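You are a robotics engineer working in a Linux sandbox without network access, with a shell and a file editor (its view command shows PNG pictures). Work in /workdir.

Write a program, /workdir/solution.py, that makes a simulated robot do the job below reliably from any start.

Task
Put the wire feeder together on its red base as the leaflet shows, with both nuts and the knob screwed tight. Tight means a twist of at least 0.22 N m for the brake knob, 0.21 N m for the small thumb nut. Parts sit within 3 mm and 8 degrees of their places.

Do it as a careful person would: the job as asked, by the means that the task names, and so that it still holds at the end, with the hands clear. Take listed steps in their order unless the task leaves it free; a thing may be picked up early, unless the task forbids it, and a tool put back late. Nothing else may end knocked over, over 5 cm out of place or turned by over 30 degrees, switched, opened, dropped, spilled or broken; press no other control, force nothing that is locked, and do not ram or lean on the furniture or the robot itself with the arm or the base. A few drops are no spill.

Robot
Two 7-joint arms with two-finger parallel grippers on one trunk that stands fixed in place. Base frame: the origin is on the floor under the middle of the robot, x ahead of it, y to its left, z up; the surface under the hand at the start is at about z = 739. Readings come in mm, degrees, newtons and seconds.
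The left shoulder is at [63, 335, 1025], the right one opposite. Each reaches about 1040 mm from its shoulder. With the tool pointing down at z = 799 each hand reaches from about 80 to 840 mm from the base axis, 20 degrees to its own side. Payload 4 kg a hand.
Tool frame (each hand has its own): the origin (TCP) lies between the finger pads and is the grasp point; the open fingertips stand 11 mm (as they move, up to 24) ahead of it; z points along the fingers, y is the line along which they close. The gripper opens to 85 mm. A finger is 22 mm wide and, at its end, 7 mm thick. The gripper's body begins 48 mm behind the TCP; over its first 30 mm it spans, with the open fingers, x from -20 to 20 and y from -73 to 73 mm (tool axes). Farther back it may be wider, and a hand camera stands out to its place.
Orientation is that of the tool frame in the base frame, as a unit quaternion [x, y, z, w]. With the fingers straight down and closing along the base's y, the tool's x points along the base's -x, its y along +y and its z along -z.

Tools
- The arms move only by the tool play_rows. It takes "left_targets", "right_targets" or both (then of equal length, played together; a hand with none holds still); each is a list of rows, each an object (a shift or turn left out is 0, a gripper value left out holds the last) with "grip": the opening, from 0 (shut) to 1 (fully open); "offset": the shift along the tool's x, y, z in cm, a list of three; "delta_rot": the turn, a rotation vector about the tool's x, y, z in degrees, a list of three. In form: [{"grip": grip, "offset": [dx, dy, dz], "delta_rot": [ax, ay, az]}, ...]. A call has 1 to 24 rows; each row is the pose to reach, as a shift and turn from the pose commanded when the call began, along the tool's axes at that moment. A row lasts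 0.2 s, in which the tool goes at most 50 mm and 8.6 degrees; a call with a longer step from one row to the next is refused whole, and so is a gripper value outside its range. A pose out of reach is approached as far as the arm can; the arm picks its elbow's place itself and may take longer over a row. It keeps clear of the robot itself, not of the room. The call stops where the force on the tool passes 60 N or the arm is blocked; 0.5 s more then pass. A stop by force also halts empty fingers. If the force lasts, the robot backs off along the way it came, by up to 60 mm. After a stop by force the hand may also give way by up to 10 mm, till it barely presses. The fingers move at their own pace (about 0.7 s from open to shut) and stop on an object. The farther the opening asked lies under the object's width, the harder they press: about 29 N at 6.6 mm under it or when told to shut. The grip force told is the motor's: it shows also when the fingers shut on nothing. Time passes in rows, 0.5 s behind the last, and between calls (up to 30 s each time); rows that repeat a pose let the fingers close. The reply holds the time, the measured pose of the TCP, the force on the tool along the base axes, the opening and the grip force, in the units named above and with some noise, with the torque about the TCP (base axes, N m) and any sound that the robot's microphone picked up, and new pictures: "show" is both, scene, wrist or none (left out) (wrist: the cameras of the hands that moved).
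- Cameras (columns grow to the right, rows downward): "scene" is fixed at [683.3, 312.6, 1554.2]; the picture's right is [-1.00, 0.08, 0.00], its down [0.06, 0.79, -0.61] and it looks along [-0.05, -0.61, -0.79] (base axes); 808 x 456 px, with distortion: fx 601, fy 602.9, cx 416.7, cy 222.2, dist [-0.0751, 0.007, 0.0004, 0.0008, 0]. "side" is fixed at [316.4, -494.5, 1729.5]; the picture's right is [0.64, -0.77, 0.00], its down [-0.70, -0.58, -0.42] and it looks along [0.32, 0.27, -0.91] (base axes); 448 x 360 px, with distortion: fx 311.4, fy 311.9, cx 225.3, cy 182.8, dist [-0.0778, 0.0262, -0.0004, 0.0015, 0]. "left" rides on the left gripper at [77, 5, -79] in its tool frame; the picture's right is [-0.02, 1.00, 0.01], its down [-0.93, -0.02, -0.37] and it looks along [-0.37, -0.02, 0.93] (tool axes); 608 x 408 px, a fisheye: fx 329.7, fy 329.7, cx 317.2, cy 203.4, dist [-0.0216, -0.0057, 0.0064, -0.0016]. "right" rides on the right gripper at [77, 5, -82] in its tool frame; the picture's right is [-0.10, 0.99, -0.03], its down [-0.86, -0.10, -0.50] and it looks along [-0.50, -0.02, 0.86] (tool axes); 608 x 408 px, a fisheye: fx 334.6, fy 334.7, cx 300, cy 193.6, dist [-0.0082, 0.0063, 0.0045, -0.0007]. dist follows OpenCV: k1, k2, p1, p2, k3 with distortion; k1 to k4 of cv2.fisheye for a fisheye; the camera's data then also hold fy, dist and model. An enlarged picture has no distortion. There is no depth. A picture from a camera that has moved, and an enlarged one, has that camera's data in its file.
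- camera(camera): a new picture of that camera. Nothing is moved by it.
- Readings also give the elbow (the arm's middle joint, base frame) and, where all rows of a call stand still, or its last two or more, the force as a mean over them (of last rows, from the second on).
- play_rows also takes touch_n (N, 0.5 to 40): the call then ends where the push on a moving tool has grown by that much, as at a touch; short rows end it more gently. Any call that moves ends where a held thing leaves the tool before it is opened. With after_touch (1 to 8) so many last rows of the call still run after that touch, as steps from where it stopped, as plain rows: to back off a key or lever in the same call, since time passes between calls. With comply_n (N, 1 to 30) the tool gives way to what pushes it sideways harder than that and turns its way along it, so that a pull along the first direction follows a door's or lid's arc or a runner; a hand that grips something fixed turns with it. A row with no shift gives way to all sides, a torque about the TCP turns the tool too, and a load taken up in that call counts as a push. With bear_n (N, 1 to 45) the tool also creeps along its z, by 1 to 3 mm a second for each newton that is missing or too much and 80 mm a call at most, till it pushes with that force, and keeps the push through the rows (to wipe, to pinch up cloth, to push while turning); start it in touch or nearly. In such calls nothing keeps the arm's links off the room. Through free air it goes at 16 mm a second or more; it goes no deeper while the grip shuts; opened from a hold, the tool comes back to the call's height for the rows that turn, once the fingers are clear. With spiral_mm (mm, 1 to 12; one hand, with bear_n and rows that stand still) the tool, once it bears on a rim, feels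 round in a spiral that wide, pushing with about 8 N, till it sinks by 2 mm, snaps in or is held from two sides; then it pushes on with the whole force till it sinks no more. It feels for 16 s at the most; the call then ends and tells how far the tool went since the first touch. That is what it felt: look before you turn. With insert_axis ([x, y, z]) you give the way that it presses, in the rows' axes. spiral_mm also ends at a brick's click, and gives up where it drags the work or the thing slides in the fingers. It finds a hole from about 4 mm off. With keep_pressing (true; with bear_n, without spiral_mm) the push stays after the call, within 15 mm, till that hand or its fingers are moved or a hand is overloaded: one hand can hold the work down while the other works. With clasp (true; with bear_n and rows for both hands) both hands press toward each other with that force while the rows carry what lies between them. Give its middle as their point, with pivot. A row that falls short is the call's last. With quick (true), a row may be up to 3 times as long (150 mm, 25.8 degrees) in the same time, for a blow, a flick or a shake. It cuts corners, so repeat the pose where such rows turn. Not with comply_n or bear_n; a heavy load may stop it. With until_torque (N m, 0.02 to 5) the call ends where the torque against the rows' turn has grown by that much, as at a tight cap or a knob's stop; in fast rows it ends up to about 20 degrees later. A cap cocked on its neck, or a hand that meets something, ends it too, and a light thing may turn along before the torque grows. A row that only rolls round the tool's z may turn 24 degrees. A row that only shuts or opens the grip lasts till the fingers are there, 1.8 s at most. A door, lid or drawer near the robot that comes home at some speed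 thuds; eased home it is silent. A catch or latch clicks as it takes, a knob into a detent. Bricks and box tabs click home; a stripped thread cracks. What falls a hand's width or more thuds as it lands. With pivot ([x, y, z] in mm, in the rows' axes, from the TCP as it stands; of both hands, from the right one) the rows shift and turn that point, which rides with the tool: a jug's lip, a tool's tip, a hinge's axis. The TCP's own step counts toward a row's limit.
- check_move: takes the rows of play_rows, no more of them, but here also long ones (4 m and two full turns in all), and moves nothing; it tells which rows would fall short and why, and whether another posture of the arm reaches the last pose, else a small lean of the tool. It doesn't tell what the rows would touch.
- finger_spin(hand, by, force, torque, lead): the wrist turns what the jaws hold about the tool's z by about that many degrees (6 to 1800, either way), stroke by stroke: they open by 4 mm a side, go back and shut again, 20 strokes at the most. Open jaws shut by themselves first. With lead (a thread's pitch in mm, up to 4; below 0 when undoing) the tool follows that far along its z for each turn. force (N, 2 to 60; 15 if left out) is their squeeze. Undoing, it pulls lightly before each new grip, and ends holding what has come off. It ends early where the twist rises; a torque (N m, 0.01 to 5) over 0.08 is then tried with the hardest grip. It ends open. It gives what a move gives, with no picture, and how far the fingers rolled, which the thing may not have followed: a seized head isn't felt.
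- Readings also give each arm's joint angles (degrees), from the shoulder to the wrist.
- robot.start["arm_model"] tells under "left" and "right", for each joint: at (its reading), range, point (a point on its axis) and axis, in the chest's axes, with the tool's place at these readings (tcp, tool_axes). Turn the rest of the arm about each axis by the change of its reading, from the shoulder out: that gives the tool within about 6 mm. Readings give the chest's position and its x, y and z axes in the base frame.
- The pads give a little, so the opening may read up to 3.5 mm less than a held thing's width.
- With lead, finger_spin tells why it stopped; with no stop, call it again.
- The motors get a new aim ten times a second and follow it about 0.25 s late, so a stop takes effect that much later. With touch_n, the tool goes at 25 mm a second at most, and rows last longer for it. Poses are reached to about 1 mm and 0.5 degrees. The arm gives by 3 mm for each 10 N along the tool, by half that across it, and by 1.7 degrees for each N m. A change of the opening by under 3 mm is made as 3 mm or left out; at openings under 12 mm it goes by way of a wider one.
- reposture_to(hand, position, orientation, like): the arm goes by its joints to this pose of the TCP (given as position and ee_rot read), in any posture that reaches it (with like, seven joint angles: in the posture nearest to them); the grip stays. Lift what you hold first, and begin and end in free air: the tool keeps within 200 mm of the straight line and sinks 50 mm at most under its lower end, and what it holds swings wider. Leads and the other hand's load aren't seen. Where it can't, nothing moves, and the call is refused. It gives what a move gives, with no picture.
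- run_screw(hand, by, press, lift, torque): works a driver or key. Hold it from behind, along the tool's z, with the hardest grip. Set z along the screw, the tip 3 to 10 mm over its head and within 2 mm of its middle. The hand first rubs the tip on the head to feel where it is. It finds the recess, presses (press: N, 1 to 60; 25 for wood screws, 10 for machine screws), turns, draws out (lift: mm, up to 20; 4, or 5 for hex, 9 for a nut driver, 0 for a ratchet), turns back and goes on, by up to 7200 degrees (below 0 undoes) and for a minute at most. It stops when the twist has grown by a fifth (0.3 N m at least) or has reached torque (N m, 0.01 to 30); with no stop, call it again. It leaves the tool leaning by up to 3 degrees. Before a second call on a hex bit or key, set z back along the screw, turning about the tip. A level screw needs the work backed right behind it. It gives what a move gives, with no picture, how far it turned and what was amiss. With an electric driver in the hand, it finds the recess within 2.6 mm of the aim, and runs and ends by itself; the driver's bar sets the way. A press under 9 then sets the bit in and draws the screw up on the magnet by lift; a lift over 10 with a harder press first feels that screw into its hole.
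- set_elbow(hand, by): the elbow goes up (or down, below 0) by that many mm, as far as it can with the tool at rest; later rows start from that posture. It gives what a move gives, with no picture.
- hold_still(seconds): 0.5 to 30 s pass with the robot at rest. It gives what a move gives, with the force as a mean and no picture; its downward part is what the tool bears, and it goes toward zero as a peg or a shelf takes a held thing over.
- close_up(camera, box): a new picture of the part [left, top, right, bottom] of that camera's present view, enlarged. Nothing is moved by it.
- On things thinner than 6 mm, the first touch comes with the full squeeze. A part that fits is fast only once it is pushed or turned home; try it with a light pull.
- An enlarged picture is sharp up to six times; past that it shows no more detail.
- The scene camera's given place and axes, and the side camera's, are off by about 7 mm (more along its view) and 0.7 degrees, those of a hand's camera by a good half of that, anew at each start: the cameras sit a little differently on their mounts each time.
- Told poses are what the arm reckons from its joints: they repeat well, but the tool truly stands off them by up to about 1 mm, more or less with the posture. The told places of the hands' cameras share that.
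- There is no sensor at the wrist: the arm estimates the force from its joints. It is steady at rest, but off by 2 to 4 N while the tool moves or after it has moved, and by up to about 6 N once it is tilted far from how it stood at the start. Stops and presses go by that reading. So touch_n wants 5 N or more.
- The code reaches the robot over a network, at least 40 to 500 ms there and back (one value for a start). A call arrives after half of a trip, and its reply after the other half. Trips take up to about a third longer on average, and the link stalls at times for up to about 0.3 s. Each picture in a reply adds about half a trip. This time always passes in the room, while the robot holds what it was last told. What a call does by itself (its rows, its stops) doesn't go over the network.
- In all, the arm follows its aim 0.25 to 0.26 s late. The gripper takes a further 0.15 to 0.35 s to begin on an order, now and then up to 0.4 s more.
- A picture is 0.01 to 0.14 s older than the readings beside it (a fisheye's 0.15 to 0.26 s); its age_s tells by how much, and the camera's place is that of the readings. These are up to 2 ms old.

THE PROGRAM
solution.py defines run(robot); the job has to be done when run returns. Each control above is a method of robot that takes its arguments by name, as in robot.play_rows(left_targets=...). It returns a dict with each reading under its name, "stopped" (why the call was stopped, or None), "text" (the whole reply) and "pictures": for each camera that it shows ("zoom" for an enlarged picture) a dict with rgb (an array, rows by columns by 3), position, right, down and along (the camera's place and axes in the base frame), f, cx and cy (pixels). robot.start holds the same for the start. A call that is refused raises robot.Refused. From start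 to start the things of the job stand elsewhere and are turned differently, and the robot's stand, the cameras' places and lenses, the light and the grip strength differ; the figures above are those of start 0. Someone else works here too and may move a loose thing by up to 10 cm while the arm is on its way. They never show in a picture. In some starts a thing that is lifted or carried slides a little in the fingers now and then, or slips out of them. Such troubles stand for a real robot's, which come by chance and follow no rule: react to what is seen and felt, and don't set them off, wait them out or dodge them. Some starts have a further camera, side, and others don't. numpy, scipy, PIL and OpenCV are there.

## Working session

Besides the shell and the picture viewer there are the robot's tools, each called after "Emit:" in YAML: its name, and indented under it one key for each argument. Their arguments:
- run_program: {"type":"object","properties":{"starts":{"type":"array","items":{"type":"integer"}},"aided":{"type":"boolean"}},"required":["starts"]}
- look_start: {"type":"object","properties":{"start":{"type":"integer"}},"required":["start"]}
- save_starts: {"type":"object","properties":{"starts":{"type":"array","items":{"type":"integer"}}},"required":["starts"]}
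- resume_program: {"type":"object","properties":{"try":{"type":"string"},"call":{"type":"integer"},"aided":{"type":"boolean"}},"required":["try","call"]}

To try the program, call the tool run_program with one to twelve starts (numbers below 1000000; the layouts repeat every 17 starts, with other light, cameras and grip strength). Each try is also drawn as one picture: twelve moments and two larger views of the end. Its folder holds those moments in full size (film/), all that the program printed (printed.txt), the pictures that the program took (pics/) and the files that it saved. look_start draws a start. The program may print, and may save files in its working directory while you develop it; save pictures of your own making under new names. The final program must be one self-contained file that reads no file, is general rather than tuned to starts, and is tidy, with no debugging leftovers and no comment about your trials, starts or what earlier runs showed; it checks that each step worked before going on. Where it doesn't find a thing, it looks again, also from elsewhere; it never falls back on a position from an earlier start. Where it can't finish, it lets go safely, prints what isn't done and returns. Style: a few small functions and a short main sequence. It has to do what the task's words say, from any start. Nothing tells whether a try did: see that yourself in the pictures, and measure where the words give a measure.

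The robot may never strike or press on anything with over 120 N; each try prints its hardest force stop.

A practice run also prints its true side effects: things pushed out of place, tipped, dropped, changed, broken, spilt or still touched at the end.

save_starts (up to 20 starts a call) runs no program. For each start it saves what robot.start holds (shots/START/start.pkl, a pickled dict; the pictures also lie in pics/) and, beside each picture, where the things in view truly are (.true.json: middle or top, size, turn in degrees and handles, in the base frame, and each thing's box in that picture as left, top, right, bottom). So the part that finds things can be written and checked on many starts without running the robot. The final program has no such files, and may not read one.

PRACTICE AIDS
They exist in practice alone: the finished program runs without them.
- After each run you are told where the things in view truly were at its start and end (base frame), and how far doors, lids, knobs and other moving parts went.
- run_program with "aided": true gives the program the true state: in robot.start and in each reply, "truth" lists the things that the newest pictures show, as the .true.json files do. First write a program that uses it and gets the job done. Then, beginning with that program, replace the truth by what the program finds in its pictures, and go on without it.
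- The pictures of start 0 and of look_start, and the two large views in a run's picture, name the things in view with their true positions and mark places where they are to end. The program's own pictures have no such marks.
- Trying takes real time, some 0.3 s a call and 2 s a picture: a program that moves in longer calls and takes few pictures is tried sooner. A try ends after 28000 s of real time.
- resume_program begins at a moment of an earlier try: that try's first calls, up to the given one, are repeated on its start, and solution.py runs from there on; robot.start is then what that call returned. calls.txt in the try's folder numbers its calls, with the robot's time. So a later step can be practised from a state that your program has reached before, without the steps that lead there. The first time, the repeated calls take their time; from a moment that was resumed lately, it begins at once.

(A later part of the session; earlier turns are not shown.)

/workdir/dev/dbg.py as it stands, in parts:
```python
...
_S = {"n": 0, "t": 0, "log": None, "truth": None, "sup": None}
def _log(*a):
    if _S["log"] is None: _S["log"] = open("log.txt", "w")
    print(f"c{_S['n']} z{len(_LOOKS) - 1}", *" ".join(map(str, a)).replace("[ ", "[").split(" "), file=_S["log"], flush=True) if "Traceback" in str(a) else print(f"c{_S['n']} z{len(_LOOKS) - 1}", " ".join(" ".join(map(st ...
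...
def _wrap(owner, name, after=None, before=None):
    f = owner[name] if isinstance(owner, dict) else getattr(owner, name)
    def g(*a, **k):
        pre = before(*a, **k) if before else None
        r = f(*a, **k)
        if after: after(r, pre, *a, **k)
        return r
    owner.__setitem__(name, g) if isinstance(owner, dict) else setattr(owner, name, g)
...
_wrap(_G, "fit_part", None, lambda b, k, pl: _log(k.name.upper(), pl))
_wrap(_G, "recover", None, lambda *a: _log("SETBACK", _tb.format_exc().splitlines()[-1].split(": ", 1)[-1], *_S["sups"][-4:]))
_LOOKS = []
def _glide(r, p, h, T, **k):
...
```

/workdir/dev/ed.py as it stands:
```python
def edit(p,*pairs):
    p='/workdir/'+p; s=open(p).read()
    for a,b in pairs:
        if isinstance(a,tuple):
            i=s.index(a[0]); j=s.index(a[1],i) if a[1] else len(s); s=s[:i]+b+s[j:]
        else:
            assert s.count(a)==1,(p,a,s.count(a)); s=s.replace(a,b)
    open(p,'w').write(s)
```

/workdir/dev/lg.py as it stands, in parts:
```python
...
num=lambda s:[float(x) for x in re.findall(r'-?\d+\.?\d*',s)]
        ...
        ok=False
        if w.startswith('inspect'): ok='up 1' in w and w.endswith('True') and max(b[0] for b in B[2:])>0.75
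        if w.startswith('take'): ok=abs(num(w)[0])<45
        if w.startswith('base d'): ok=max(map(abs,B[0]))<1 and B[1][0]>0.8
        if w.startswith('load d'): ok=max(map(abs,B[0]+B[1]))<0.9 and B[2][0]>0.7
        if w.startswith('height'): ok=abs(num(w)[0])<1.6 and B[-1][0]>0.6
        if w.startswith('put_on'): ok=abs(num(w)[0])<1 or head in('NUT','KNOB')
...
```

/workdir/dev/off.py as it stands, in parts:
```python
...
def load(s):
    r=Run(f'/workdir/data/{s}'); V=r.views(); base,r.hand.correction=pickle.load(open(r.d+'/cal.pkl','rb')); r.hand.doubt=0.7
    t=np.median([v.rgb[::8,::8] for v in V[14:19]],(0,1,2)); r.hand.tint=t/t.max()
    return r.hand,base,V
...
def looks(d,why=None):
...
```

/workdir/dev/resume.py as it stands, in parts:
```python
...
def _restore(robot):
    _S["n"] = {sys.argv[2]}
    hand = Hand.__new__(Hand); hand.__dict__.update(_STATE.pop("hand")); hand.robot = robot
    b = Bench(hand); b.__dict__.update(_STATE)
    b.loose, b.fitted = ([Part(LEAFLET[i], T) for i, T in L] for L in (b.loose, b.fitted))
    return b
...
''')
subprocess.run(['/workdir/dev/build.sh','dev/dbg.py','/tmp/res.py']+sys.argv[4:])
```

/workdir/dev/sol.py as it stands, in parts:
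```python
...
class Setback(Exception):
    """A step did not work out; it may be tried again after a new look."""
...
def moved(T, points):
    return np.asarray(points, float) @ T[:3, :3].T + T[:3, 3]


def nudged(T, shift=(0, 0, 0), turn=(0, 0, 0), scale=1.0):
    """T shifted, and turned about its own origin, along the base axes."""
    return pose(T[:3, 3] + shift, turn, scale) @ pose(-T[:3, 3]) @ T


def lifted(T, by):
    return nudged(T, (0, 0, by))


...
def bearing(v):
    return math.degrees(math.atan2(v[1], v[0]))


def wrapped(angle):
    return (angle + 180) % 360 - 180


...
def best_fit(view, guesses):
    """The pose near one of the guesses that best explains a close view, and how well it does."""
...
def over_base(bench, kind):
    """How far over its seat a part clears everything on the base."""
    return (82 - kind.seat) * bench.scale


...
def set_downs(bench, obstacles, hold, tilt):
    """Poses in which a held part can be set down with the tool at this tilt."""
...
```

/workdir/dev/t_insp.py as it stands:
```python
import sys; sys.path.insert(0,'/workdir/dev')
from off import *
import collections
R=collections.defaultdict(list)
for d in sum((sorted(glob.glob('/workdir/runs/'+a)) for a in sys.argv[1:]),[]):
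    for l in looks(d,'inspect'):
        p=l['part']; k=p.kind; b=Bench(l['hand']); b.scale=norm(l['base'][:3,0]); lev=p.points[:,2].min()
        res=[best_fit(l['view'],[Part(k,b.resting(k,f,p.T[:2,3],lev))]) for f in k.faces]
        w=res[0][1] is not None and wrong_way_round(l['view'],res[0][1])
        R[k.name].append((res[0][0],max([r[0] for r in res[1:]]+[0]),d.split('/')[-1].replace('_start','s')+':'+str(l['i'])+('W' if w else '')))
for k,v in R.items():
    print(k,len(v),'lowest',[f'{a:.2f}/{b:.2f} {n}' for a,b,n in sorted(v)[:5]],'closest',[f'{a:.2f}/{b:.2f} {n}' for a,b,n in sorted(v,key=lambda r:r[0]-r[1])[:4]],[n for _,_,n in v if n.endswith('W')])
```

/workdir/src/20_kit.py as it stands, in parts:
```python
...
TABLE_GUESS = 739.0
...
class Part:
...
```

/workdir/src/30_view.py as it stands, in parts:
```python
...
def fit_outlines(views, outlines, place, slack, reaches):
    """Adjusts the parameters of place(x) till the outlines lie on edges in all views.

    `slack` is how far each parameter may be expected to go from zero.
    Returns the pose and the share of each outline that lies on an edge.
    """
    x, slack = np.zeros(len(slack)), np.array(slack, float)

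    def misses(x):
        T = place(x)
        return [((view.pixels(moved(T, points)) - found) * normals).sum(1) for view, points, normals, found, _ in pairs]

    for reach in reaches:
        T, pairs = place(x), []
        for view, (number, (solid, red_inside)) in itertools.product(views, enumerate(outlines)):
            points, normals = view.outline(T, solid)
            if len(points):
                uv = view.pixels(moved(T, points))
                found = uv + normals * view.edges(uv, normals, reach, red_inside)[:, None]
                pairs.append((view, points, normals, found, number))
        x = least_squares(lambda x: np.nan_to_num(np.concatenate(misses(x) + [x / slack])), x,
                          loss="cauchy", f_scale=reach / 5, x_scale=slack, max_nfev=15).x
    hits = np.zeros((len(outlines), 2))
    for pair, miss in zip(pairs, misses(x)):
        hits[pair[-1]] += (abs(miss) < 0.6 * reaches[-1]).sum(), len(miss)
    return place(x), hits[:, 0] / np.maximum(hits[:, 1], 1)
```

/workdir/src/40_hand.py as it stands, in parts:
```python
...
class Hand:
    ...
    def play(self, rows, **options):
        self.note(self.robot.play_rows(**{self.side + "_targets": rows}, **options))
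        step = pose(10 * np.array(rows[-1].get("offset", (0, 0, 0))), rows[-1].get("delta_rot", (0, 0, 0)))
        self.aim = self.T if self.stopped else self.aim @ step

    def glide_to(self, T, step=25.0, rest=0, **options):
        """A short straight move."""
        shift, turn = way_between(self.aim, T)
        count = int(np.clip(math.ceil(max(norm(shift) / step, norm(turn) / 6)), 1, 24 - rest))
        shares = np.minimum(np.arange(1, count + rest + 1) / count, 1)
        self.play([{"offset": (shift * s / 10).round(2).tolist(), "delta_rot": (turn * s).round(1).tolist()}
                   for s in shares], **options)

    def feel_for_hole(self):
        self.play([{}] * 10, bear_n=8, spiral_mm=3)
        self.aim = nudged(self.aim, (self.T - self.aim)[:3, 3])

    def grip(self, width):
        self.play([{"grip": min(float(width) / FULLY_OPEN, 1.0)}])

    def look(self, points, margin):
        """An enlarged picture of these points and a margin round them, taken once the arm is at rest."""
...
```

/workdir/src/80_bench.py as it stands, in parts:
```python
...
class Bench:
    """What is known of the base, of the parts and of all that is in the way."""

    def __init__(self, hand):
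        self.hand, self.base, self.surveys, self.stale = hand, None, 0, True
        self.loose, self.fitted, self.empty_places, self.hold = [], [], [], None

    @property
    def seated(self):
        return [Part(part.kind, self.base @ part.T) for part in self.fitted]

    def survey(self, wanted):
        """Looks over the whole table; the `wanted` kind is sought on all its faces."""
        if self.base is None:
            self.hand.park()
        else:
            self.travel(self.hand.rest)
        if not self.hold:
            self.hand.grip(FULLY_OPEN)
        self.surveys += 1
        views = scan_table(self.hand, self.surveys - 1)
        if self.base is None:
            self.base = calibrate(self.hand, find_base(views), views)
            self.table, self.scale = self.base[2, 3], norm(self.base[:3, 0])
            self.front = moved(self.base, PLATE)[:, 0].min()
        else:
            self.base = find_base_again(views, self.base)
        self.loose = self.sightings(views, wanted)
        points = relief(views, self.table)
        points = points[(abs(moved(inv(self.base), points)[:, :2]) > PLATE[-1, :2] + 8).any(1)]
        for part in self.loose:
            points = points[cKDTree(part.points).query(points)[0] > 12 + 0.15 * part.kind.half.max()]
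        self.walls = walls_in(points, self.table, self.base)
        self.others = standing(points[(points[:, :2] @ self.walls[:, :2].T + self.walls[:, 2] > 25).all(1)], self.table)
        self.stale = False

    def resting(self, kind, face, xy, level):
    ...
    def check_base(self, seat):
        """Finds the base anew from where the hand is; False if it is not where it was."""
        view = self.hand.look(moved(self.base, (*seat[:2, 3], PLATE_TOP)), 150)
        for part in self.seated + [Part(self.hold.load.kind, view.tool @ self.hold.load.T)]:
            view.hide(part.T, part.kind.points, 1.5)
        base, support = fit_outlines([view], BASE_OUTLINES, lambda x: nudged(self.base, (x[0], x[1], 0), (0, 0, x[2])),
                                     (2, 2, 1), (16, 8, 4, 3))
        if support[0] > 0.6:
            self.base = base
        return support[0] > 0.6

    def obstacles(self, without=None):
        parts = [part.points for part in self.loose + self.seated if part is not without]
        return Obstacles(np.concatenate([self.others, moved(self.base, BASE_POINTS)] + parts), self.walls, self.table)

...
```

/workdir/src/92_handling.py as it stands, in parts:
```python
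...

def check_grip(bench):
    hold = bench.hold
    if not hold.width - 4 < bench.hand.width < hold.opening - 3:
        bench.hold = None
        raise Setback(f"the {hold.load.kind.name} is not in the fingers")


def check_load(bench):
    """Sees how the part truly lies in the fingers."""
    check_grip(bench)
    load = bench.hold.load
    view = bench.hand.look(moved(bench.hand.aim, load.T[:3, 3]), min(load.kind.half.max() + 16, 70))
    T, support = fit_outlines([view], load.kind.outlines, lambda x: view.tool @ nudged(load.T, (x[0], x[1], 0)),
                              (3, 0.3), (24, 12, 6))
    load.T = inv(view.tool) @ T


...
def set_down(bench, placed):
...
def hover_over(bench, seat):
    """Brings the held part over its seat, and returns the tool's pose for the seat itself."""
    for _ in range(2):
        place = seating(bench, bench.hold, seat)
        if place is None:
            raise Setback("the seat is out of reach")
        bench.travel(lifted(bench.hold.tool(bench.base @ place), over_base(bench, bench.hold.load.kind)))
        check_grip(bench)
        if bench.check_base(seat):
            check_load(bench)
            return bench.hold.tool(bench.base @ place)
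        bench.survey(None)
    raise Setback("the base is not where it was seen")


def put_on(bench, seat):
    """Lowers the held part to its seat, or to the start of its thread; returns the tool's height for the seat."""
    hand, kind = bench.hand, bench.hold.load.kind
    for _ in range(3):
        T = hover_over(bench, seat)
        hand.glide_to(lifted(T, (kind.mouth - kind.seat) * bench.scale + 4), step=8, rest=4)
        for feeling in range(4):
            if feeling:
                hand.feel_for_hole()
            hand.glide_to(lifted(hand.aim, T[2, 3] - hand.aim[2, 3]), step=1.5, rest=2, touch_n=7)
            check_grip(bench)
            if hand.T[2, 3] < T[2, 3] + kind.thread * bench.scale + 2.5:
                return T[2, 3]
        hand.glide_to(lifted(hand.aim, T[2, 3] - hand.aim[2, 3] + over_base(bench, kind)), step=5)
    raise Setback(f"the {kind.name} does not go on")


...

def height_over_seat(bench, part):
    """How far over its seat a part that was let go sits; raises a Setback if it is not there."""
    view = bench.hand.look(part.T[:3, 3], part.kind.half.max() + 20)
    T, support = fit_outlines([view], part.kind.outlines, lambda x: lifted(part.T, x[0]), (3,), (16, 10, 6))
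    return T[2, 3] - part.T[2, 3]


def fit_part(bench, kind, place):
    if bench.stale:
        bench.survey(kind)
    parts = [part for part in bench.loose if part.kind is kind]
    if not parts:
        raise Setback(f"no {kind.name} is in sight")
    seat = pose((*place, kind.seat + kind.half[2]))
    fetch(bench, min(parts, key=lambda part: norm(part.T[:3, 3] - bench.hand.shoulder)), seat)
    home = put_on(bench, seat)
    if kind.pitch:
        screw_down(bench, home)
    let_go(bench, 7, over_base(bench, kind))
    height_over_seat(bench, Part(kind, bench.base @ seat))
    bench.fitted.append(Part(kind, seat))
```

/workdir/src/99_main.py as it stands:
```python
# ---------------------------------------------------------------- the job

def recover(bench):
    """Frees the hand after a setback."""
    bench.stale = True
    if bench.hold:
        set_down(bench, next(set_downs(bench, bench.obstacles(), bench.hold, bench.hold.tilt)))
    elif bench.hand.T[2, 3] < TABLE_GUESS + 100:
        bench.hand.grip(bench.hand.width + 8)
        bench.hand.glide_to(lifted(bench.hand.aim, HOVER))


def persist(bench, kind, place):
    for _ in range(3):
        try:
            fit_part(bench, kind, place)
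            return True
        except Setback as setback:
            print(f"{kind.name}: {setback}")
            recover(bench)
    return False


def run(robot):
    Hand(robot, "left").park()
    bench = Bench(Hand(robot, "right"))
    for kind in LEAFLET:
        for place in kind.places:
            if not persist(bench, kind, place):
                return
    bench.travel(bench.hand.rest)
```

```bash
cd /workdir && cat dev/truth.py; python -c "
import json,glob
t=json.load(open(glob.glob('shots/0/pics/*scene*.true.json')[0])); print(json.dumps(t)[:1500])"
```

```text
import json,glob
def truth(s):
    T={}
    for f in glob.glob(f'/workdir/shots/{s}/pics/*.true.json'):
        for t in json.load(open(f))['things']:
            T[(t['name'],tuple(t['centre']))]=t
    return [t for k,t in sorted(T.items())]
{"time_s": 0.0, "things": [{"name": "feeder base", "centre": [590.0, -281.0, 776.0], "size": [277.0, 91.0, 73.0], "yaw": -102.0, "tilt": 0, "foot_top_z": [739.0, 812.0], "box": [407, 180, 479, 322]}, {"name": "cork brake ring", "centre": [347.0, -423.0, 744.0], "size": [44.0, 44.0, 9.0], "yaw": 24.0, "tilt": 0, "foot_top_z": [739.0, 748.0], "box": [556, 164, 581, 185]}, {"name": "feed spool", "centre": [472.0, -200.0, 754.0], "size": [52.0, 52.0, 30.0], "yaw": 144.0, "tilt": 0, "foot_top_z": [739.0, 770.0], "box": [508, 259, 544, 298]}, {"name": "wide pressure ring", "centre": [725.0, -140.0, 744.0], "size": [36.0, 36.0, 9.0], "yaw": -93.0, "tilt": 0, "foot_top_z": [739.0, 748.0], "box": [355, 314, 379, 338]}, {"name": "brass bush", "centre": [898.0, -39.0, 744.0], "size": [14.0, 14.0, 10.0], "yaw": 69.0, "tilt": 0, "foot_top_z": [739.0, 749.0], "box": [241, 391, 252, 403]}, {"name": "grooved roller", "centre": [709.0, -262.0, 745.0], "size": [22.0, 22.0, 12.0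], "yaw": -45.0, "tilt": 0, "foot_top_z": [739.0, 751.0], "box": [368, 251, 381, 266]}, {"name": "brass bush", "centre": [601.0, -31.0, 744.0], "size": [14.0, 14.0, 10.0], "yaw": 10.0, "tilt": 0, "foot_top_z": [739.0, 749.0], "box": [451, 383, 461, 395]}, {"name": "grooved roller", "centre": [727.0, -512.0, 745.0], "size": [22.0, 22.0, 12.0], "yaw": 156.0, "tilt": 0, "foot_top_z": [739.0, 751.0], "box": [354, 145, 367, 157]}, {"name": "brass bush", "centre": [640.0, -75.0, 744.0], "size": [14.0, 14.0, 10.0], "yaw": 81.0,
```

```bash
cd /workdir && cat > /tmp/e.py <<'EOF'
import sys; sys.path.insert(0,'/workdir/dev')
from ed import edit
edit('src/30_view.py',('hits[:, 0] / np.maximum(hits[:, 1], 1)','(hits[:, 0] + 0.5) / (hits[:, 1] + 1)'))
edit('src/40_hand.py',(('    def feel_for_hole','    def grip'),'''    def rise_to(self, z, **options):
        self.glide_to(lifted(self.aim, z - self.aim[2, 3]), **options)

    def feel_for_hole(self):
        """Feels round in a spiral, pressing lightly; True if the tool sank."""
        before = self.T[2, 3]
        self.play([{}] * 10, bear_n=8, spiral_mm=3)
        self.aim = nudged(self.aim, (self.T - self.aim)[:3, 3])
        return self.T[2, 3] < before - 1.5

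'''.replace('rise_to','level_to')))
edit('src/80_bench.py',('self.hand, self.base, self.surveys, self.stale = hand, None, 0, True','self.hand, self.base, self.surveys = hand, None, 0'),
('        self.stale = False\n',''),
('''    def survey(self, wanted):''','''    @property
    def holding(self):
        return self.hold is not None and self.hold.width - 4 < self.hand.width < self.hold.opening - 3

    def survey(self, wanted):'''),
('''        for part in self.seated + [Part(self.hold.load.kind, view.tool @ self.hold.load.T)]:''',
 '''        for part in self.seated + ([Part(self.hold.load.kind, view.tool @ self.hold.load.T)] if self.hold else []):'''))
edit('src/92_handling.py',(('def check_grip','def check_load'),'''def check_grip(bench):
    if not bench.holding:
        raise Setback(f"the {bench.hold.load.kind.name} is not in the fingers")


'''),
('bench.hand.look(moved(bench.hand.aim, load.T[:3, 3]), min(load.kind.half.max() + 16, 70))','bench.hand.look(moved(bench.hand.aim, load.points), 14)'),
(('    for _ in range(3):\n        T = hover_over','    raise Setback(f"the {kind.name} does not go on")'),'''    for _ in range(2):
        T = hover_over(bench, seat)
        home = T[2, 3]
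        hand.glide_to(lifted(T, (kind.mouth - kind.seat) * bench.scale + 4), step=8, rest=4)
        for _ in range(4):
            hand.level_to(home, step=1.5, rest=2, touch_n=7)
            check_grip(bench)
            if hand.T[2, 3] < home + kind.thread * bench.scale + 2.5:
                return home
            if not hand.feel_for_hole():
                break
        hand.level_to(home + over_base(bench, kind), step=5)
'''),
(('def height_over_seat','    T, support'),'''def height_over_seat(bench, kind, seat):
    """How far over its seat a part that was let go sits; raises a Setback if it is not there."""
    bench.check_base(seat)
    part = Part(kind, bench.base @ seat)
    view = bench.hand.look(part.points, 18)
'''),
('''    if bench.stale:
        bench.survey(kind)
''',''),
('''    height_over_seat(bench, Part(kind, bench.base @ seat))
    bench.fitted.append(Part(kind, seat))
''','''    bench.fitted.append(Part(kind, seat))
    height_over_seat(bench, kind, seat)
'''))
edit('src/99_main.py',(('def recover','def run'),'''def recover(bench):
    """Frees the hand after a setback; what it still holds is set down on the table."""
    hand = bench.hand
    if not bench.holding:
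        bench.hold = None
    hand.level_to(max(hand.aim[2, 3], TABLE_GUESS + 120), step=8)
    if bench.hold:
        for placed in set_downs(bench, bench.obstacles(), bench.hold, bench.hold.tilt):
            return set_down(bench, placed)


def persist(bench, kind, place):
    for attempt in range(6):
        try:
            if attempt:
                recover(bench)
            if attempt or bench.base is None:
                bench.survey(kind)
            fit_part(bench, kind, place)
            return True
        except Setback as setback:
            print(f"{kind.name}: {setback}")
    return False


'''))
edit('dev/dbg.py',(('_wrap(_G, "recover"','_LOOKS = []'),'''_Sinit = Setback.__init__
Setback.__init__ = lambda s, m: (_log("SETBACK", m, *_S.get("sups", [])[-2:]), _Sinit(s, m))[1]
def _near(p, r=12):
    t = _S["rep"].get("truth") or []; t = t["things"] if isinstance(t, dict) else t
    return [x for x in t if norm(np.array(x["centre"]) - p) < r and x["name"] != "feeder base"]
def _true_load(r, p, b):
    for x in _near(moved(b.hand.T, p[:3, 3]), 15): _log(".true load", moved(inv(b.hand.T), x["centre"]) - p[:3, 3], "tilt", x["tilt"])
_wrap(_G, "check_load", _true_load, lambda b: b.hold.load.T.copy())
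'''))
edit('dev/resume.py',("b = Bench(hand); b.__dict__.update(_STATE)","b = Bench(hand); b.__dict__.update(_STATE)"))
EOF
python /tmp/e.py && dev/build.sh dev/dbg.py && python - <<'EOF'
import sys; sys.path.insert(0,'/workdir/dev')
from off import *
for d in sorted(glob.glob('/workdir/runs/01[89]*')):
  for l in looks(d,'inspect'):
    p=l['part']
    if p.kind.name=='cover':
        m,q=best_fit(l['view'],[p]); print(d[-12:],l['i'],round(m,2),round(wrapped(bearing(q.T[:,0])-bearing(p.T[:,0]))),end=' | ')
EOF
```

```text
s/018_start0 72 1.06 1 | s/018_start2 70 1.08 2 | s/018_start2 71 1.07 0 | s/018_start3 95 1.03 2 | s/018_start3 110 1.05 -1 | s/018_start3 125 1.06 -1 | s/019_start1 70 1.09 1 | /019_start10 114 0.92 2 | /019_start10 129 1.02 0 | /019_start10 130 1.05 3 | /019_start13 88 1.01 1 | /019_start14 100 1.05 -1 | /019_start14 121 1.05 0 | s/019_start3 74 0.92 2 | s/019_start3 75 1.03 2 | 
```

Emit:
run_program:
  starts: [3,10,13,21,22,23,24,25]
  aided: true

```text
start 3: the program ran to its end; ended at 1617 s after 784 calls; force stops 0; side effects: none; picture: runs/020_start3/film.png
truly, at the start (base frame, mm): feeder base middle [571.0, -40.0, 773.0], turned -8.0 degrees; cork brake ring middle [665.0, -149.0, 739.0], turned -126.0 degrees; feed spool middle [740.0, 312.0, 750.0], turned 97.0 degrees; wide pressure ring middle [764.0, -219.0, 739.0], turned -19.0 degrees; brass bush middle [640.0, 203.0, 739.0], turned -69.0 degrees; grooved roller middle [614.0, 289.0, 740.0], turned 180.0 degrees; brass bush middle [841.0, -201.0, 739.0], turned 140.0 degrees; grooved roller middle [599.0, -249.0, 740.0], turned 142.0 degrees; brass bush middle [724.0, -257.0, 739.0], turned 122.0 degrees; grooved roller middle [535.0, -253.0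, 740.0], turned 93.0 degrees; brass bush middle [766.0, 154.0, 739.0], turned -134.0 degrees; grooved roller middle [655.0, -296.0, 740.0], turned 163.0 degrees; brass bush middle [578.0, 166.0, 739.0], turned -142.0 degrees; grooved roller middle [772.0, 87.0, 740.0], turned -156.0 degrees; wire guide middle [510.0, 231.0, 752.0], turned 98.0 degrees; wire guide middle [734.0, 227.0, 752.0], turned -154.0 degrees
truly, at the end (base frame, mm): feeder base middle [571.0, -39.0, 773.0], turned -8.0 degrees; cork brake ring middle [470.0, -25.0, 750.0], turned -147.0 degrees; feed spool middle [470.0, -25.0, 771.0], turned 92.0 degrees; wide pressure ring middle [470.0, -25.0, 792.0], turned 8.0 degrees; brass bush middle [613.0, -32.0, 750.0], turned -89.0 degrees; grooved roller middle [656.0, -38.0, 762.0], turned -177.0 degrees; brass bush middle [631.0, -60.0, 750.0], turned 152.0 degrees; grooved roller middle [588.0, -55.0, 762.0], turned 111.0 degrees; brass bush middle [570.0, -26.0, 750.0], turned 153.0 degrees; grooved roller middle [570.0, -26.0, 762.0], turned 68.0 degrees; brass bush middle [656.0, -38.0, 750.0], turned -116.0 degrees; grooved roller middle [613.0, -32.0, 762.0], turned 156.0 degrees; brass bush middle [588.0, -54.0, 750.0], turned -164.0 degrees; grooved roller middle [631.0, -60.0, 762.0], turned 146.0 degrees; wire guide middle [521.0, -32.0, 763.0], turned 172.0 degrees; wire guide middle [701.0, -57.0, 763.0], turned 172.0 degrees
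roller: the roller is not in the fingers
roller: the roller is not in the fingers
fitted 19 calls 784 time 1617.3

start 10: the program ran to its end; ended at 1483 s after 724 calls; force stops 0; side effects: none; picture: runs/020_start10/film.png
truly, at the start (base frame, mm): feeder base middle [599.0, -156.0, 774.0], turned 0.0 degrees; cork brake ring middle [577.0, -390.0, 740.0], turned 39.0 degrees; feed spool middle [759.0, 174.0, 751.0], turned -4.0 degrees; wide pressure ring middle [813.0, -311.0, 740.0], turned -177.0 degrees; brass bush middle [811.0, -152.0, 740.0], turned -136.0 degrees; grooved roller middle [752.0, -39.0, 741.0], turned 39.0 degrees; brass bush middle [684.0, -297.0, 740.0], turned -105.0 degrees; grooved roller middle [576.0, 122.0, 741.0], turned -174.0 degrees; brass bush middle [441.0, -306.0, 740.0], turned 85.0 degrees; grooved roller middle [599.0, -47.0, 741.0], turned -169.0 degrees; brass bush middle [409.0, 57.0, 740.0], turned -131.0 degrees; grooved roller middle [504.0, -350.0, 741.0], turned 162.0 degrees; brass bush middle [558.0, 21.0, 740.0], turned 46.0 degrees; grooved roller middle [639.0, -247.0, 741.0], turned 127.0 degrees; wire guide middle [612.0, 69.0, 753.0], turned 178.0 degrees; wire guide middle [706.0, 136.0, 753.0], turned 1.0 degrees
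truly, at the end (base frame, mm): feeder base middle [598.0, -156.0, 774.0], turned 0.0 degrees; cork brake ring middle [498.0, -156.0, 750.0], turned 90.0 degrees; feed spool middle [497.0, -156.0, 771.0], turned -25.0 degrees; wide pressure ring middle [498.0, -156.0, 792.0], turned -163.0 degrees; brass bush middle [682.0, -143.0, 751.0], turned -89.0 degrees; grooved roller middle [682.0, -143.0, 763.0], turned 73.0 degrees; brass bush middle [660.0, -168.0, 751.0], turned -108.0 degrees; grooved roller middle [660.0, -168.0, 763.0], turned 100.0 degrees; brass bush middle [596.0, -143.0, 751.0], turned 36.0 degrees; grooved roller middle [639.0, -143.0, 763.0], turned 179.0 degrees; brass bush middle [618.0, -168.0, 751.0], turned -180.0 degrees; grooved roller middle [595.0, -143.0, 763.0], turned -106.0 degrees; brass bush middle [639.0, -143.0, 751.0], turned 26.0 degrees; grooved roller middle [617.0, -168.0, 763.0], turned 80.0 degrees; wire guide middle [549.0, -156.0, 764.0], turned 180.0 degrees; wire guide middle [729.0, -155.0, 764.0], turned 0.0 degrees
cover: the cover is not in the fingers
cork ring: the arm was stopped: stopped (right hand): the held thing left the tool; the commanded pose is now the measured one
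fitted 19 calls 724 time 1482.6

start 13: the program ran to its end; ended at 1341 s after 610 calls; force stops 0; side effects: none; picture: runs/020_start13/film.png
truly, at the start (base frame, mm): feeder base middle [649.0, -310.0, 772.0], turned -90.0 degrees; cork brake ring middle [778.0, -357.0, 738.0], turned -106.0 degrees; feed spool middle [960.0, -97.0, 750.0], turned 124.0 degrees; wide pressure ring middle [854.0, -673.0, 738.0], turned 126.0 degrees; brass bush middle [480.0, -493.0, 739.0], turned -15.0 degrees; grooved roller middle [624.0, -563.0, 740.0], turned -124.0 degrees; brass bush middle [763.0, -123.0, 739.0], turned 63.0 degrees; grooved roller middle [623.0, -498.0, 740.0], turned -109.0 degrees; brass bush middle [731.0, -513.0, 739.0], turned -147.0 degrees; grooved roller middle [851.0, -93.0, 740.0], turned -100.0 degrees; brass bush middle [560.0, -506.0, 739.0], turned 2.0 degrees; grooved roller middle [754.0, -305.0, 740.0], turned -18.0 degrees; brass bush middle [625.0, -680.0, 739.0], turned 108.0 degrees; grooved roller middle [556.0, -471.0, 740.0], turned -101.0 degrees; wire guide middle [726.0, -460.0, 752.0], turned -9.0 degrees; wire guide middle [501.0, -158.0, 752.0], turned -44.0 degrees
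truly, at the end (base frame, mm): feeder base middle [650.0, -310.0, 772.0], turned -91.0 degrees; cork brake ring middle [651.0, -209.0, 749.0], turned -90.0 degrees; feed spool middle [651.0, -210.0, 770.0], turned 174.0 degrees; wide pressure ring middle [651.0, -210.0, 791.0], turned 149.0 degrees; brass bush middle [662.0, -308.0, 750.0], turned 4.0 degrees; grooved roller middle [661.0, -351.0, 761.0], turned -177.0 degrees; brass bush middle [661.0, -393.0, 750.0], turned 46.0 degrees; grooved roller middle [638.0, -329.0, 761.0], turned 12.0 degrees; brass bush middle [637.0, -372.0, 750.0], turned -79.0 degrees; grooved roller middle [661.0, -393.0, 761.0], turned -135.0 degrees; brass bush middle [637.0, -329.0, 750.0], turned 11.0 degrees; grooved roller middle [637.0, -372.0, 761.0], turned 29.0 degrees; brass bush middle [662.0, -351.0, 750.0], turned 149.0 degrees; grooved roller middle [662.0, -308.0, 761.0], turned -136.0 degrees; wire guide middle [648.0, -440.0, 762.0], turned -91.0 degrees; wire guide middle [650.0, -261.0, 762.0], turned -91.0 degrees
fitted 19 calls 610 time 1341.1

start 21: the program ran to its end; ended at 1687 s after 743 calls; force stops 0; side effects: none; picture: runs/020_start21/film.png
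truly, at the start (base frame, mm): feeder base middle [583.0, -213.0, 775.0], turned -86.0 degrees; cork brake ring middle [764.0, -63.0, 743.0], turned -76.0 degrees; feed spool middle [471.0, -150.0, 754.0], turned 105.0 degrees; wide pressure ring middle [550.0, -463.0, 743.0], turned 41.0 degrees; brass bush middle [740.0, -8.0, 744.0], turned -7.0 degrees; grooved roller middle [644.0, -499.0, 745.0], turned -29.0 degrees; brass bush middle [749.0, -624.0, 744.0], turned 50.0 degrees; grooved roller middle [684.0, -195.0, 745.0], turned 170.0 degrees; brass bush middle [630.0, -21.0, 744.0], turned -92.0 degrees; grooved roller middle [593.0, -500.0, 745.0], turned 91.0 degrees; brass bush middle [626.0, -457.0, 744.0], turned -116.0 degrees; grooved roller middle [557.0, 21.0, 745.0], turned -14.0 degrees; brass bush middle [388.0, -380.0, 744.0], turned 170.0 degrees; grooved roller middle [539.0, -409.0, 745.0], turned 167.0 degrees; wire guide middle [779.0, -22.0, 756.0], turned 71.0 degrees; wire guide middle [692.0, -42.0, 756.0], turned -26.0 degrees
truly, at the end (base frame, mm): feeder base middle [580.0, -212.0, 775.0], turned -87.0 degrees; cork brake ring middle [575.0, -116.0, 753.0], turned -64.0 degrees; feed spool middle [575.0, -117.0, 773.0], turned 129.0 degrees; wide pressure ring middle [575.0, -116.0, 793.0], turned 74.0 degrees; brass bush middle [596.0, -290.0, 754.0], turned 16.0 degrees; grooved roller middle [594.0, -250.0, 765.0], turned -86.0 degrees; brass bush middle [571.0, -271.0, 754.0], turned 120.0 degrees; grooved roller middle [596.0, -290.0, 765.0], turned 130.0 degrees; brass bush middle [569.0, -230.0, 754.0], turned -58.0 degrees; grooved roller middle [569.0, -230.0, 765.0], turned 123.0 degrees; brass bush middle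 [594.0, -250.0, 754.0], turned -91.0 degrees; grooved roller middle [572.0, -272.0, 765.0], turned 29.0 degrees; brass bush middle [592.0, -209.0, 754.0], turned -164.0 degrees; grooved roller middle [591.0, -209.0, 765.0], turned -145.0 degrees; wire guide middle [587.0, -335.0, 766.0], turned -87.0 degrees; wire guide middle [577.0, -165.0, 766.0], turned -87.0 degrees
brass bush: the brass bush is not where it was seen
thumb nut: the thumb nut does not go on
fitted 19 calls 743 time 1686.9

start 22: the program ran to its end; ended at 1626 s after 665 calls; force stops 0; side effects: none; picture: runs/020_start22/film.png
truly, at the start (base frame, mm): feeder base middle [587.0, -121.0, 771.0], turned -95.0 degrees; cork brake ring middle [758.0, -41.0, 738.0], turned -60.0 degrees; feed spool middle [884.0, 82.0, 749.0], turned -144.0 degrees; wide pressure ring middle [580.0, -352.0, 738.0], turned -13.0 degrees; brass bush middle [697.0, 89.0, 739.0], turned 83.0 degrees; grooved roller middle [568.0, -490.0, 740.0], turned 8.0 degrees; brass bush middle [633.0, -363.0, 739.0], turned -91.0 degrees; grooved roller middle [776.0, -97.0, 740.0], turned 113.0 degrees; brass bush middle [641.0, -427.0, 739.0], turned -124.0 degrees; grooved roller middle [702.0, -333.0, 740.0], turned -163.0 degrees; brass bush middle [590.0, -436.0, 739.0], turned 25.0 degrees; grooved roller middle [442.0, -124.0, 740.0], turned -180.0 degrees; brass bush middle [523.0, -316.0, 739.0], turned 31.0 degrees; grooved roller middle [504.0, 21.0, 740.0], turned 124.0 degrees; wire guide middle [459.0, -77.0, 751.0], turned 179.0 degrees; wire guide middle [773.0, 36.0, 751.0], turned -77.0 degrees
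truly, at the end (base frame, mm): feeder base middle [586.0, -120.0, 771.0], turned -95.0 degrees; cork brake ring middle [595.0, -24.0, 748.0], turned -57.0 degrees; feed spool middle [596.0, -25.0, 768.0], turned -106.0 degrees; wide pressure ring middle [595.0, -24.0, 788.0], turned 14.0 degrees; brass bush middle [590.0, -200.0, 749.0], turned 60.0 degrees; grooved roller middle [572.0, -137.0, 760.0], turned 35.0 degrees; brass bush middle [594.0, -159.0, 749.0], turned -78.0 degrees; grooved roller middle [590.0, -200.0, 760.0], turned 15.0 degrees; brass bush middle [569.0, -177.0, 749.0], turned -90.0 degrees; grooved roller middle [569.0, -177.0, 760.0], turned -128.0 degrees; brass bush middle [598.0, -119.0, 749.0], turned 61.0 degrees; grooved roller middle [598.0, -119.0, 760.0], turned 176.0 degrees; brass bush middle [573.0, -137.0, 749.0], turned 73.0 degrees; grooved roller middle [594.0, -159.0, 760.0], turned -175.0 degrees; wire guide middle [590.0, -73.0, 761.0], turned -95.0 degrees; wire guide middle [574.0, -243.0, 761.0], turned -95.0 degrees
brass bush: the brass bush is not in the fingers
fitted 19 calls 663 time 1626.1

start 23: the program ran to its end; ended at 1557 s after 732 calls; force stops 0; side effects: none; picture: runs/020_start23/film.png
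truly, at the start (base frame, mm): feeder base middle [483.0, -82.0, 788.0], turned 43.0 degrees; cork brake ring middle [828.0, -362.0, 753.0], turned 19.0 degrees; feed spool middle [580.0, 207.0, 765.0], turned -146.0 degrees; wide pressure ring middle [785.0, -318.0, 753.0], turned -79.0 degrees; brass bush middle [674.0, 292.0, 754.0], turned 102.0 degrees; grooved roller middle [632.0, -299.0, 755.0], turned 132.0 degrees; brass bush middle [757.0, 274.0, 754.0], turned 117.0 degrees; grooved roller middle [521.0, -297.0, 755.0], turned -161.0 degrees; brass bush middle [702.0, -395.0, 754.0], turned 167.0 degrees; grooved roller middle [566.0, 146.0, 755.0], turned 172.0 degrees; brass bush middle [559.0, -262.0, 754.0], turned 29.0 degrees; grooved roller middle [696.0, 177.0, 755.0], turned 16.0 degrees; brass bush middle [807.0, -206.0, 754.0], turned 74.0 degrees; grooved roller middle [728.0, -197.0, 755.0], turned -178.0 degrees; wire guide middle [763.0, 37.0, 767.0], turned 159.0 degrees; wire guide middle [746.0, -125.0, 767.0], turned 173.0 degrees
truly, at the end (base frame, mm): feeder base middle [482.0, -81.0, 788.0], turned 43.0 degrees; cork brake ring middle [406.0, -150.0, 764.0], turned 73.0 degrees; feed spool middle [406.0, -151.0, 785.0], turned -164.0 degrees; wide pressure ring middle [407.0, -150.0, 806.0], turned -52.0 degrees; brass bush middle [535.0, -48.0, 765.0], turned 100.0 degrees; grooved roller middle [504.0, -77.0, 777.0], turned 166.0 degrees; brass bush middle [535.0, -15.0, 765.0], turned 89.0 degrees; grooved roller middle [471.0, -73.0, 777.0], turned 178.0 degrees; brass bush middle [503.0, -77.0, 765.0], turned 115.0 degrees; grooved roller middle [535.0, -47.0, 777.0], turned 157.0 degrees; brass bush middle [471.0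, -73.0, 765.0], turned 80.0 degrees; grooved roller middle [534.0, -14.0, 777.0], turned 81.0 degrees; brass bush middle [503.0, -44.0, 765.0], turned 107.0 degrees; grooved roller middle [503.0, -44.0, 777.0], turned -132.0 degrees; wire guide middle [578.0, 9.0, 778.0], turned 43.0 degrees; wire guide middle [445.0, -115.0, 778.0], turned -137.0 degrees
roller: the roller is not where it was seen
fitted 19 calls 732 time 1556.8

start 24: the program ran to its end; ended at 1814 s after 723 calls; force stops 0; side effects: none; picture: runs/020_start24/film.png
truly, at the start (base frame, mm): feeder base middle [665.0, -55.0, 778.0], turned -72.0 degrees; cork brake ring middle [647.0, -253.0, 746.0], turned -174.0 degrees; feed spool middle [569.0, -107.0, 756.0], turned 140.0 degrees; wide pressure ring middle [640.0, 262.0, 746.0], turned -8.0 degrees; brass bush middle [437.0, 45.0, 746.0], turned -177.0 degrees; grooved roller middle [526.0, 212.0, 747.0], turned 59.0 degrees; brass bush middle [484.0, -168.0, 746.0], turned -48.0 degrees; grooved roller middle [518.0, -257.0, 747.0], turned 88.0 degrees; brass bush middle [589.0, -279.0, 746.0], turned 131.0 degrees; grooved roller middle [465.0, -128.0, 747.0], turned -173.0 degrees; brass bush middle [734.0, -207.0, 746.0], turned -73.0 degrees; grooved roller middle [893.0, -354.0, 747.0], turned -17.0 degrees; brass bush middle [764.0, -98.0, 746.0], turned -29.0 degrees; grooved roller middle [738.0, 240.0, 747.0], turned -143.0 degrees; wire guide middle [689.0, 208.0, 758.0], turned -120.0 degrees; wire guide middle [551.0, -10.0, 758.0], turned -121.0 degrees
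truly, at the end (base frame, mm): feeder base middle [665.0, -55.0, 778.0], turned -72.0 degrees; cork brake ring middle [635.0, 38.0, 756.0], turned -163.0 degrees; feed spool middle [635.0, 37.0, 776.0], turned 180.0 degrees; wide pressure ring middle [635.0, 38.0, 796.0], turned -21.0 degrees; brass bush middle [688.0, -88.0, 756.0], turned 156.0 degrees; grooved roller middle [688.0, -88.0, 768.0], turned -47.0 degrees; brass bush middle [676.0, -49.0, 756.0], turned -6.0 degrees; grooved roller middle [660.0, -76.0, 768.0], turned 172.0 degrees; brass bush middle [659.0, -76.0, 756.0], turned -157.0 degrees; grooved roller middle [676.0, -49.0, 768.0], turned 178.0 degrees; brass bush middle [672.0, -115.0, 756.0], turned 40.0 degrees; grooved roller middle [672.0, -115.0, 768.0], turned 61.0 degrees; brass bush middle [701.0, -127.0, 756.0], turned -36.0 degrees; grooved roller middle [701.0, -127.0, 768.0], turned 161.0 degrees; wire guide middle [704.0, -173.0, 769.0], turned 108.0 degrees; wire guide middle [650.0, -10.0, 769.0], turned -72.0 degrees
roller: the roller is not in the fingers
thumb nut: the arm was stopped: stopped (right hand): the held thing left the tool; the commanded pose is now the measured one
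fitted 19 calls 723 time 1814.2

start 25: the program ran to its end; ended at 1183 s after 540 calls; force stops 0; side effects: none; picture: runs/020_start25/film.png
truly, at the start (base frame, mm): feeder base middle [553.0, -213.0, 772.0], turned -94.0 degrees; cork brake ring middle [560.0, -13.0, 741.0], turned -86.0 degrees; feed spool middle [451.0, -279.0, 751.0], turned -155.0 degrees; wide pressure ring middle [661.0, -210.0, 741.0], turned -18.0 degrees; brass bush middle [725.0, -205.0, 741.0], turned -96.0 degrees; grooved roller middle [719.0, -133.0, 742.0], turned -95.0 degrees; brass bush middle [750.0, -321.0, 741.0], turned -106.0 degrees; grooved roller middle [353.0, -519.0, 742.0], turned 114.0 degrees; brass bush middle [447.0, -507.0, 741.0], turned 89.0 degrees; grooved roller middle [378.0, 142.0, 742.0], turned 30.0 degrees; brass bush middle [736.0, -103.0, 741.0], turned -163.0 degrees; grooved roller middle [423.0, -380.0, 742.0], turned -24.0 degrees; brass bush middle [509.0, -532.0, 741.0], turned -46.0 degrees; grooved roller middle [664.0, 12.0, 742.0], turned 70.0 degrees; wire guide middle [698.0, -83.0, 753.0], turned -108.0 degrees; wire guide middle [687.0, -329.0, 753.0], turned -4.0 degrees
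truly, at the end (base frame, mm): feeder base middle [551.0, -211.0, 772.0], turned -94.0 degrees; cork brake ring middle [558.0, -117.0, 751.0], turned -93.0 degrees; feed spool middle [558.0, -117.0, 770.0], turned -122.0 degrees; wide pressure ring middle [558.0, -117.0, 790.0], turned -4.0 degrees; brass bush middle [560.0, -249.0, 751.0], turned -115.0 degrees; grooved roller middle [535.0, -268.0, 762.0], turned -10.0 degrees; grooved roller middle [563.0, -210.0, 762.0], turned 136.0 degrees; brass bush middle [563.0, -209.0, 751.0], turned 124.0 degrees; grooved roller middle [560.0, -250.0, 762.0], turned -105.0 degrees; brass bush middle [557.0, -289.0, 751.0], turned -177.0 degrees; grooved roller middle [539.0, -228.0, 762.0], turned -41.0 degrees; brass bush middle [538.0, -228.0, 751.0], turned 24.0 degrees; grooved roller middle [557.0, -289.0, 762.0], turned 6.0 degrees; wire guide middle [543.0, -332.0, 763.0], turned -94.0 degrees; wire guide middle [554.0, -165.0, 763.0], turned 86.0 degrees; roller cover middle [544.0, -249.0, 773.0], turned -94.0 degrees
fitted 19 calls 540 time 1183.2
```

```bash
cd /workdir
cat > /tmp/e.py <<'EOF'
import sys; sys.path.insert(0,'/workdir/dev')
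from ed import edit
edit('dev/lg.py',("max(b[0] for b in B[2:])>0.75","max(sum(b)/len(b) for b in B[2:])>0.66"),("ok=abs(num(w)[0])<1.6 and B[-1][0]>0.6","ok=abs(num(w)[0])<2.2 and max(B[-1])>0.55"),
("ok=max(map(abs,B[0]))<1 and B[1][0]>0.8","ok=max(map(abs,B[0]))<1.6 and B[1][0]>0.7"),("B[0]+B[1]))<0.9 and B[2][0]>0.7","B[0]+B[1]))<1.1 and B[2][0]>0.55"))
EOF
python /tmp/e.py; python dev/lg.py '020*' | sed 's/; the commanded pose is now the measured one//; s/it sank and bears again, or is held from two sides/SANK/' | cut -c1-150; grep -h "true load" runs/020*/log.txt | python -c "
import sys,re,numpy as np
A=np.array([[float(x) for x in re.findall(r'-?\d+\.?\d*',l.split('load')[1])] for l in sys.stdin]); print(len(A),A.mean(0),A.std(0)); print(A[(abs(A[:,:3]-np.median(A[:,:3],0)).max(1)>1.6)|(A[:,3]>1)])"
```

```text
== 020_start3
  ROLLER c212 z47 stop: row 5: the held thing left the tool [535.8 -252.8 812.1] [-1.4 1. -1.4]
  ROLLER c212 z47 SETBACK the roller is not in the fingers [0.46] [0.43]
  ROLLER c272 z64 stop: row 8: TOUCHo [571.2 -25.7 794.7] [-1. 0.4 -0.7]
  ROLLER c273 z64 stop: row 10: SANK [570.6 -25.7 783.3] [-1.5 -0.2 1.1]
  ROLLER c308 z72 SETBACK the roller is not in the fingers [0.5 0.08] [0.51]
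  NUT c565 z124 stop: row 10: SANK [552.8 -60.3 812.2] [-0.8 -1. 0.3]
  SPOOL c698 z141 stop: row 12: TOUCH [470.8 -24.3 812.] [-1.4 1.1 -3.]
  SPOOL c699 z141 stop: row 10: SANK [470.4 -24.5 774.4] [-1.1 1.4 -0.3]
  KNOB c731 z149 take tilt 60.0 open 14.0 q [42. 89. 0. 24. -0. 7. 0.]
  KNOB c755 z152 load d [-1.75 -0.2 0.] [-0. -0. -0.] sup [0.49 0.99] w -0.5 None
  KNOB c758 z152 stop: row 10: SANK [469.8 -25.4 830.6] [0.2 -0.2 -1.4]
  KNOB c784 z154 END cpu 89 fitted 19
== 020_start10
  ROLLER c289 z68 load d [-2.75 0.03 0.] [0. 0. -0.] sup [0.5 0.79] w -0.5 None
  ROLLER c291 z68 stop: row 10: TOUCH [683.2 -140.5 794.5] [-0.8 -1.1 1.4]
  ROLLER c292 z68 stop: row 10: SANK [680.8 -143.9 781.2] [-0.2 -0.6 2.5]
  COVER c360 z82 take tilt 64.0 open 23.7 q [6. 66. 0. 101. -36. -53. 9.]
  COVER c363 z82 SETBACK the cover is not in the fingers [0.97 0.98 0.98] [0.93 0.02 0.02]
  COVER c364 z82 stop: row 4: the held thing left the tool [764.5 -403.7 781.3] [-1.2 0.1 -0.9]
  RING c549 z114 stop: reposture_to stopped: the held thing left the tool [565.3 -310.7 846.2] [-0.4 3. 1.2]
  RING c549 z114 SOUND heard: thud
  RING c549 z114 SETBACK the arm was stopped: stopped: the held thing left the tool [0.98 0.99]
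  KNOB c724 z149 END cpu 71 fitted 19
== 020_start13
  GUIDE c316 z72 inspect [494.54 -164.55] moved [-6.46 -6.55] up 0 sup [0.44] [0.45] [0.52] [0.58] False
  GUIDE c319 z73 inspect [500.36 -158.71] moved [5.82 5.84] up 1 sup [0.36] [0.98] [0.4] [0.47] [0.42] [0.44] False
  NUT c442 z96 stop: row 10: SANK [624.8 -406.4 810.8] [-0.5 -1.2 -0.2]
  SPOOL c497 z104 take tilt 48.0 open 14.0 q [21. 80. 0. 33. 43. 30. -57.]
  KNOB c583 z118 stop: row 10: SANK [651. -210.4 830.7] [0.5 -1.2 0.3]
  KNOB c610 z120 END cpu 58 fitted 19
== 020_start21
  BUSH c98 z25 SETBACK the brass bush is not where it was seen
  BUSH c190 z50 inspect [749.03 -623.61] moved [5.03 -8.61] up 1 sup [0.98 0.93] [0.52] False
  ROLLER c291 z70 load d [-1.41 0.15 0.] [0. -0. -0.] sup [0.77 0.94] w -0.2 None
  ROLLER c293 z70 stop: row 8: TOUCHo [574.7 -229.4 798.3] [0.7 -2.5 1.8]
  ROLLER c294 z70 stop: row 10: SANK [572.6 -231.1 786.] [0.4 -1.2 0.8]
  NUT c516 z112 load d [2.15 0.21 0.] [0. 0. -0.] sup [0.5 0.35] w -0.3 None
  NUT c519 z112 stop: row 10: SANK [567.4 -305.2 818.5] [-0.6 -0.4 1.8]
  NUT c524 z114 load d [0.35 -0.43 0.] [0. -0. -0.] sup [0.46 0.79] w -0.3 None
  NUT c527 z114 stop: row 10: SANK [565.6 -305. 817.8] [1.6 0.2 2.]
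  NUT c528 z114 SETBACK the thumb nut does not go on [1. 0.59 0.83 0.5 0.5] [0.46 0.79]
  KNOB c716 z152 stop: row 10: SANK [574.7 -116.8 833.5] [1.1 -1.2 1.5]
  KNOB c743 z154 END cpu 84 fitted 19
== 020_start22
  BUSH c67 z19 SETBACK the brass bush is not in the fingers [0.87 0.81] [0.64]
  SPOOL c564 z119 take tilt 48.0 open 14.0 q [35. 83. 0. 28. 45. 35. -63.]
  SPOOL c570 z119 REFUSED reposture_to it found no way there; nothing moved [37.1, 61.7, 2.8, 61.8, 54.9, 19.7, -72.0] [37.34 53.64 0. 81.54 -80.61 -1
  SPOOL c571 z119 REFUSED reposture_to it found no way there; nothing moved [35.7, 57.8, -1.1, 71.8, 3.4, 3.1, -15.8] [37.34 53.64 0. 81.54 -80.61 -12
  KNOB c663 z134 END cpu 66 fitted 19
== 020_start23
  ROLLER c244 z53 SETBACK the roller is not where it was seen
  GUIDE c423 z95 inspect [761.58 31.61] moved [-1.42 -5.39] up 1 sup [0.62] [0.58] [0.44] [0.52] [0.52] [0.4] True
  GUIDE c445 z98 load d [1.44 0.24 0.] [0. -0. 0.] sup [0.72] w -0.2 None
  GUIDE c447 z98 put_on: over seat 2.15
  KNOB c732 z140 END cpu 75 fitted 19
== 020_start24
  ROLLER c194 z47 stop: row 9: TOUCHo [674.6 -48.4 799.3] [0.8 0.8 0.3]
  ROLLER c195 z47 stop: row 10: SANK [674.7 -48.1 789.7] [-0.2 0. 0.6]
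  ROLLER c254 z60 stop: row 5: the held thing left the tool [885.2 -350.5 819.2] [-1.1 0.9 -0.5]
  ROLLER c254 z60 SETBACK the roller is not in the fingers [0.47] [0.34]
  COVER c428 z98 ELBOW near wall 80 [371.9, -382.0, 1302.9] [-8.4, 48.8, -10.2, 102.7, -52.5, -10.3, 53.3]
  COVER c429 z98 ELBOW near wall 70 [378.9, -392.2, 1292.2] [-10.1, 50.8, -12.7, 102.6, -50.2, -12.7, 52.3]
  NUT c470 z104 stop: reposture_to stopped: the held thing left the tool [553.6 -186.2 830.] [-0.5 1.8 -0.7]
  NUT c470 z104 SETBACK the arm was stopped: stopped: the held thing left the tool [0.52] [0.07 0.71]
  RING c611 z131 stop: row 10: TOUCH [634.2 38.1 817.7] [-1.7 0.4 0.5]
  RING c612 z131 stop: row 10: SANK [633.7 37.9 774.8] [-0.3 0.2 2.6]
  KNOB c723 z149 END cpu 77 fitted 19
== 020_start25
  GUIDE c306 z74 height 0.55 sup [0.31]
  KNOB c540 z114 END cpu 49 fitted 19
120 [ 0.36766667  0.1        -0.22033333  1.525     ] [ 0.52907424  0.52140995  0.68631982 16.36152117]
[[ 6.10e-01  3.00e-02 -3.71e+00  0.00e+00]
 [-1.70e-01  2.40e-01 -1.94e+00  0.00e+00]
 [-2.60e-01  1.00e-01  2.30e+00  0.00e+00]
 [-1.04e+00  2.60e-01 -3.50e-01  1.80e+02]]
```

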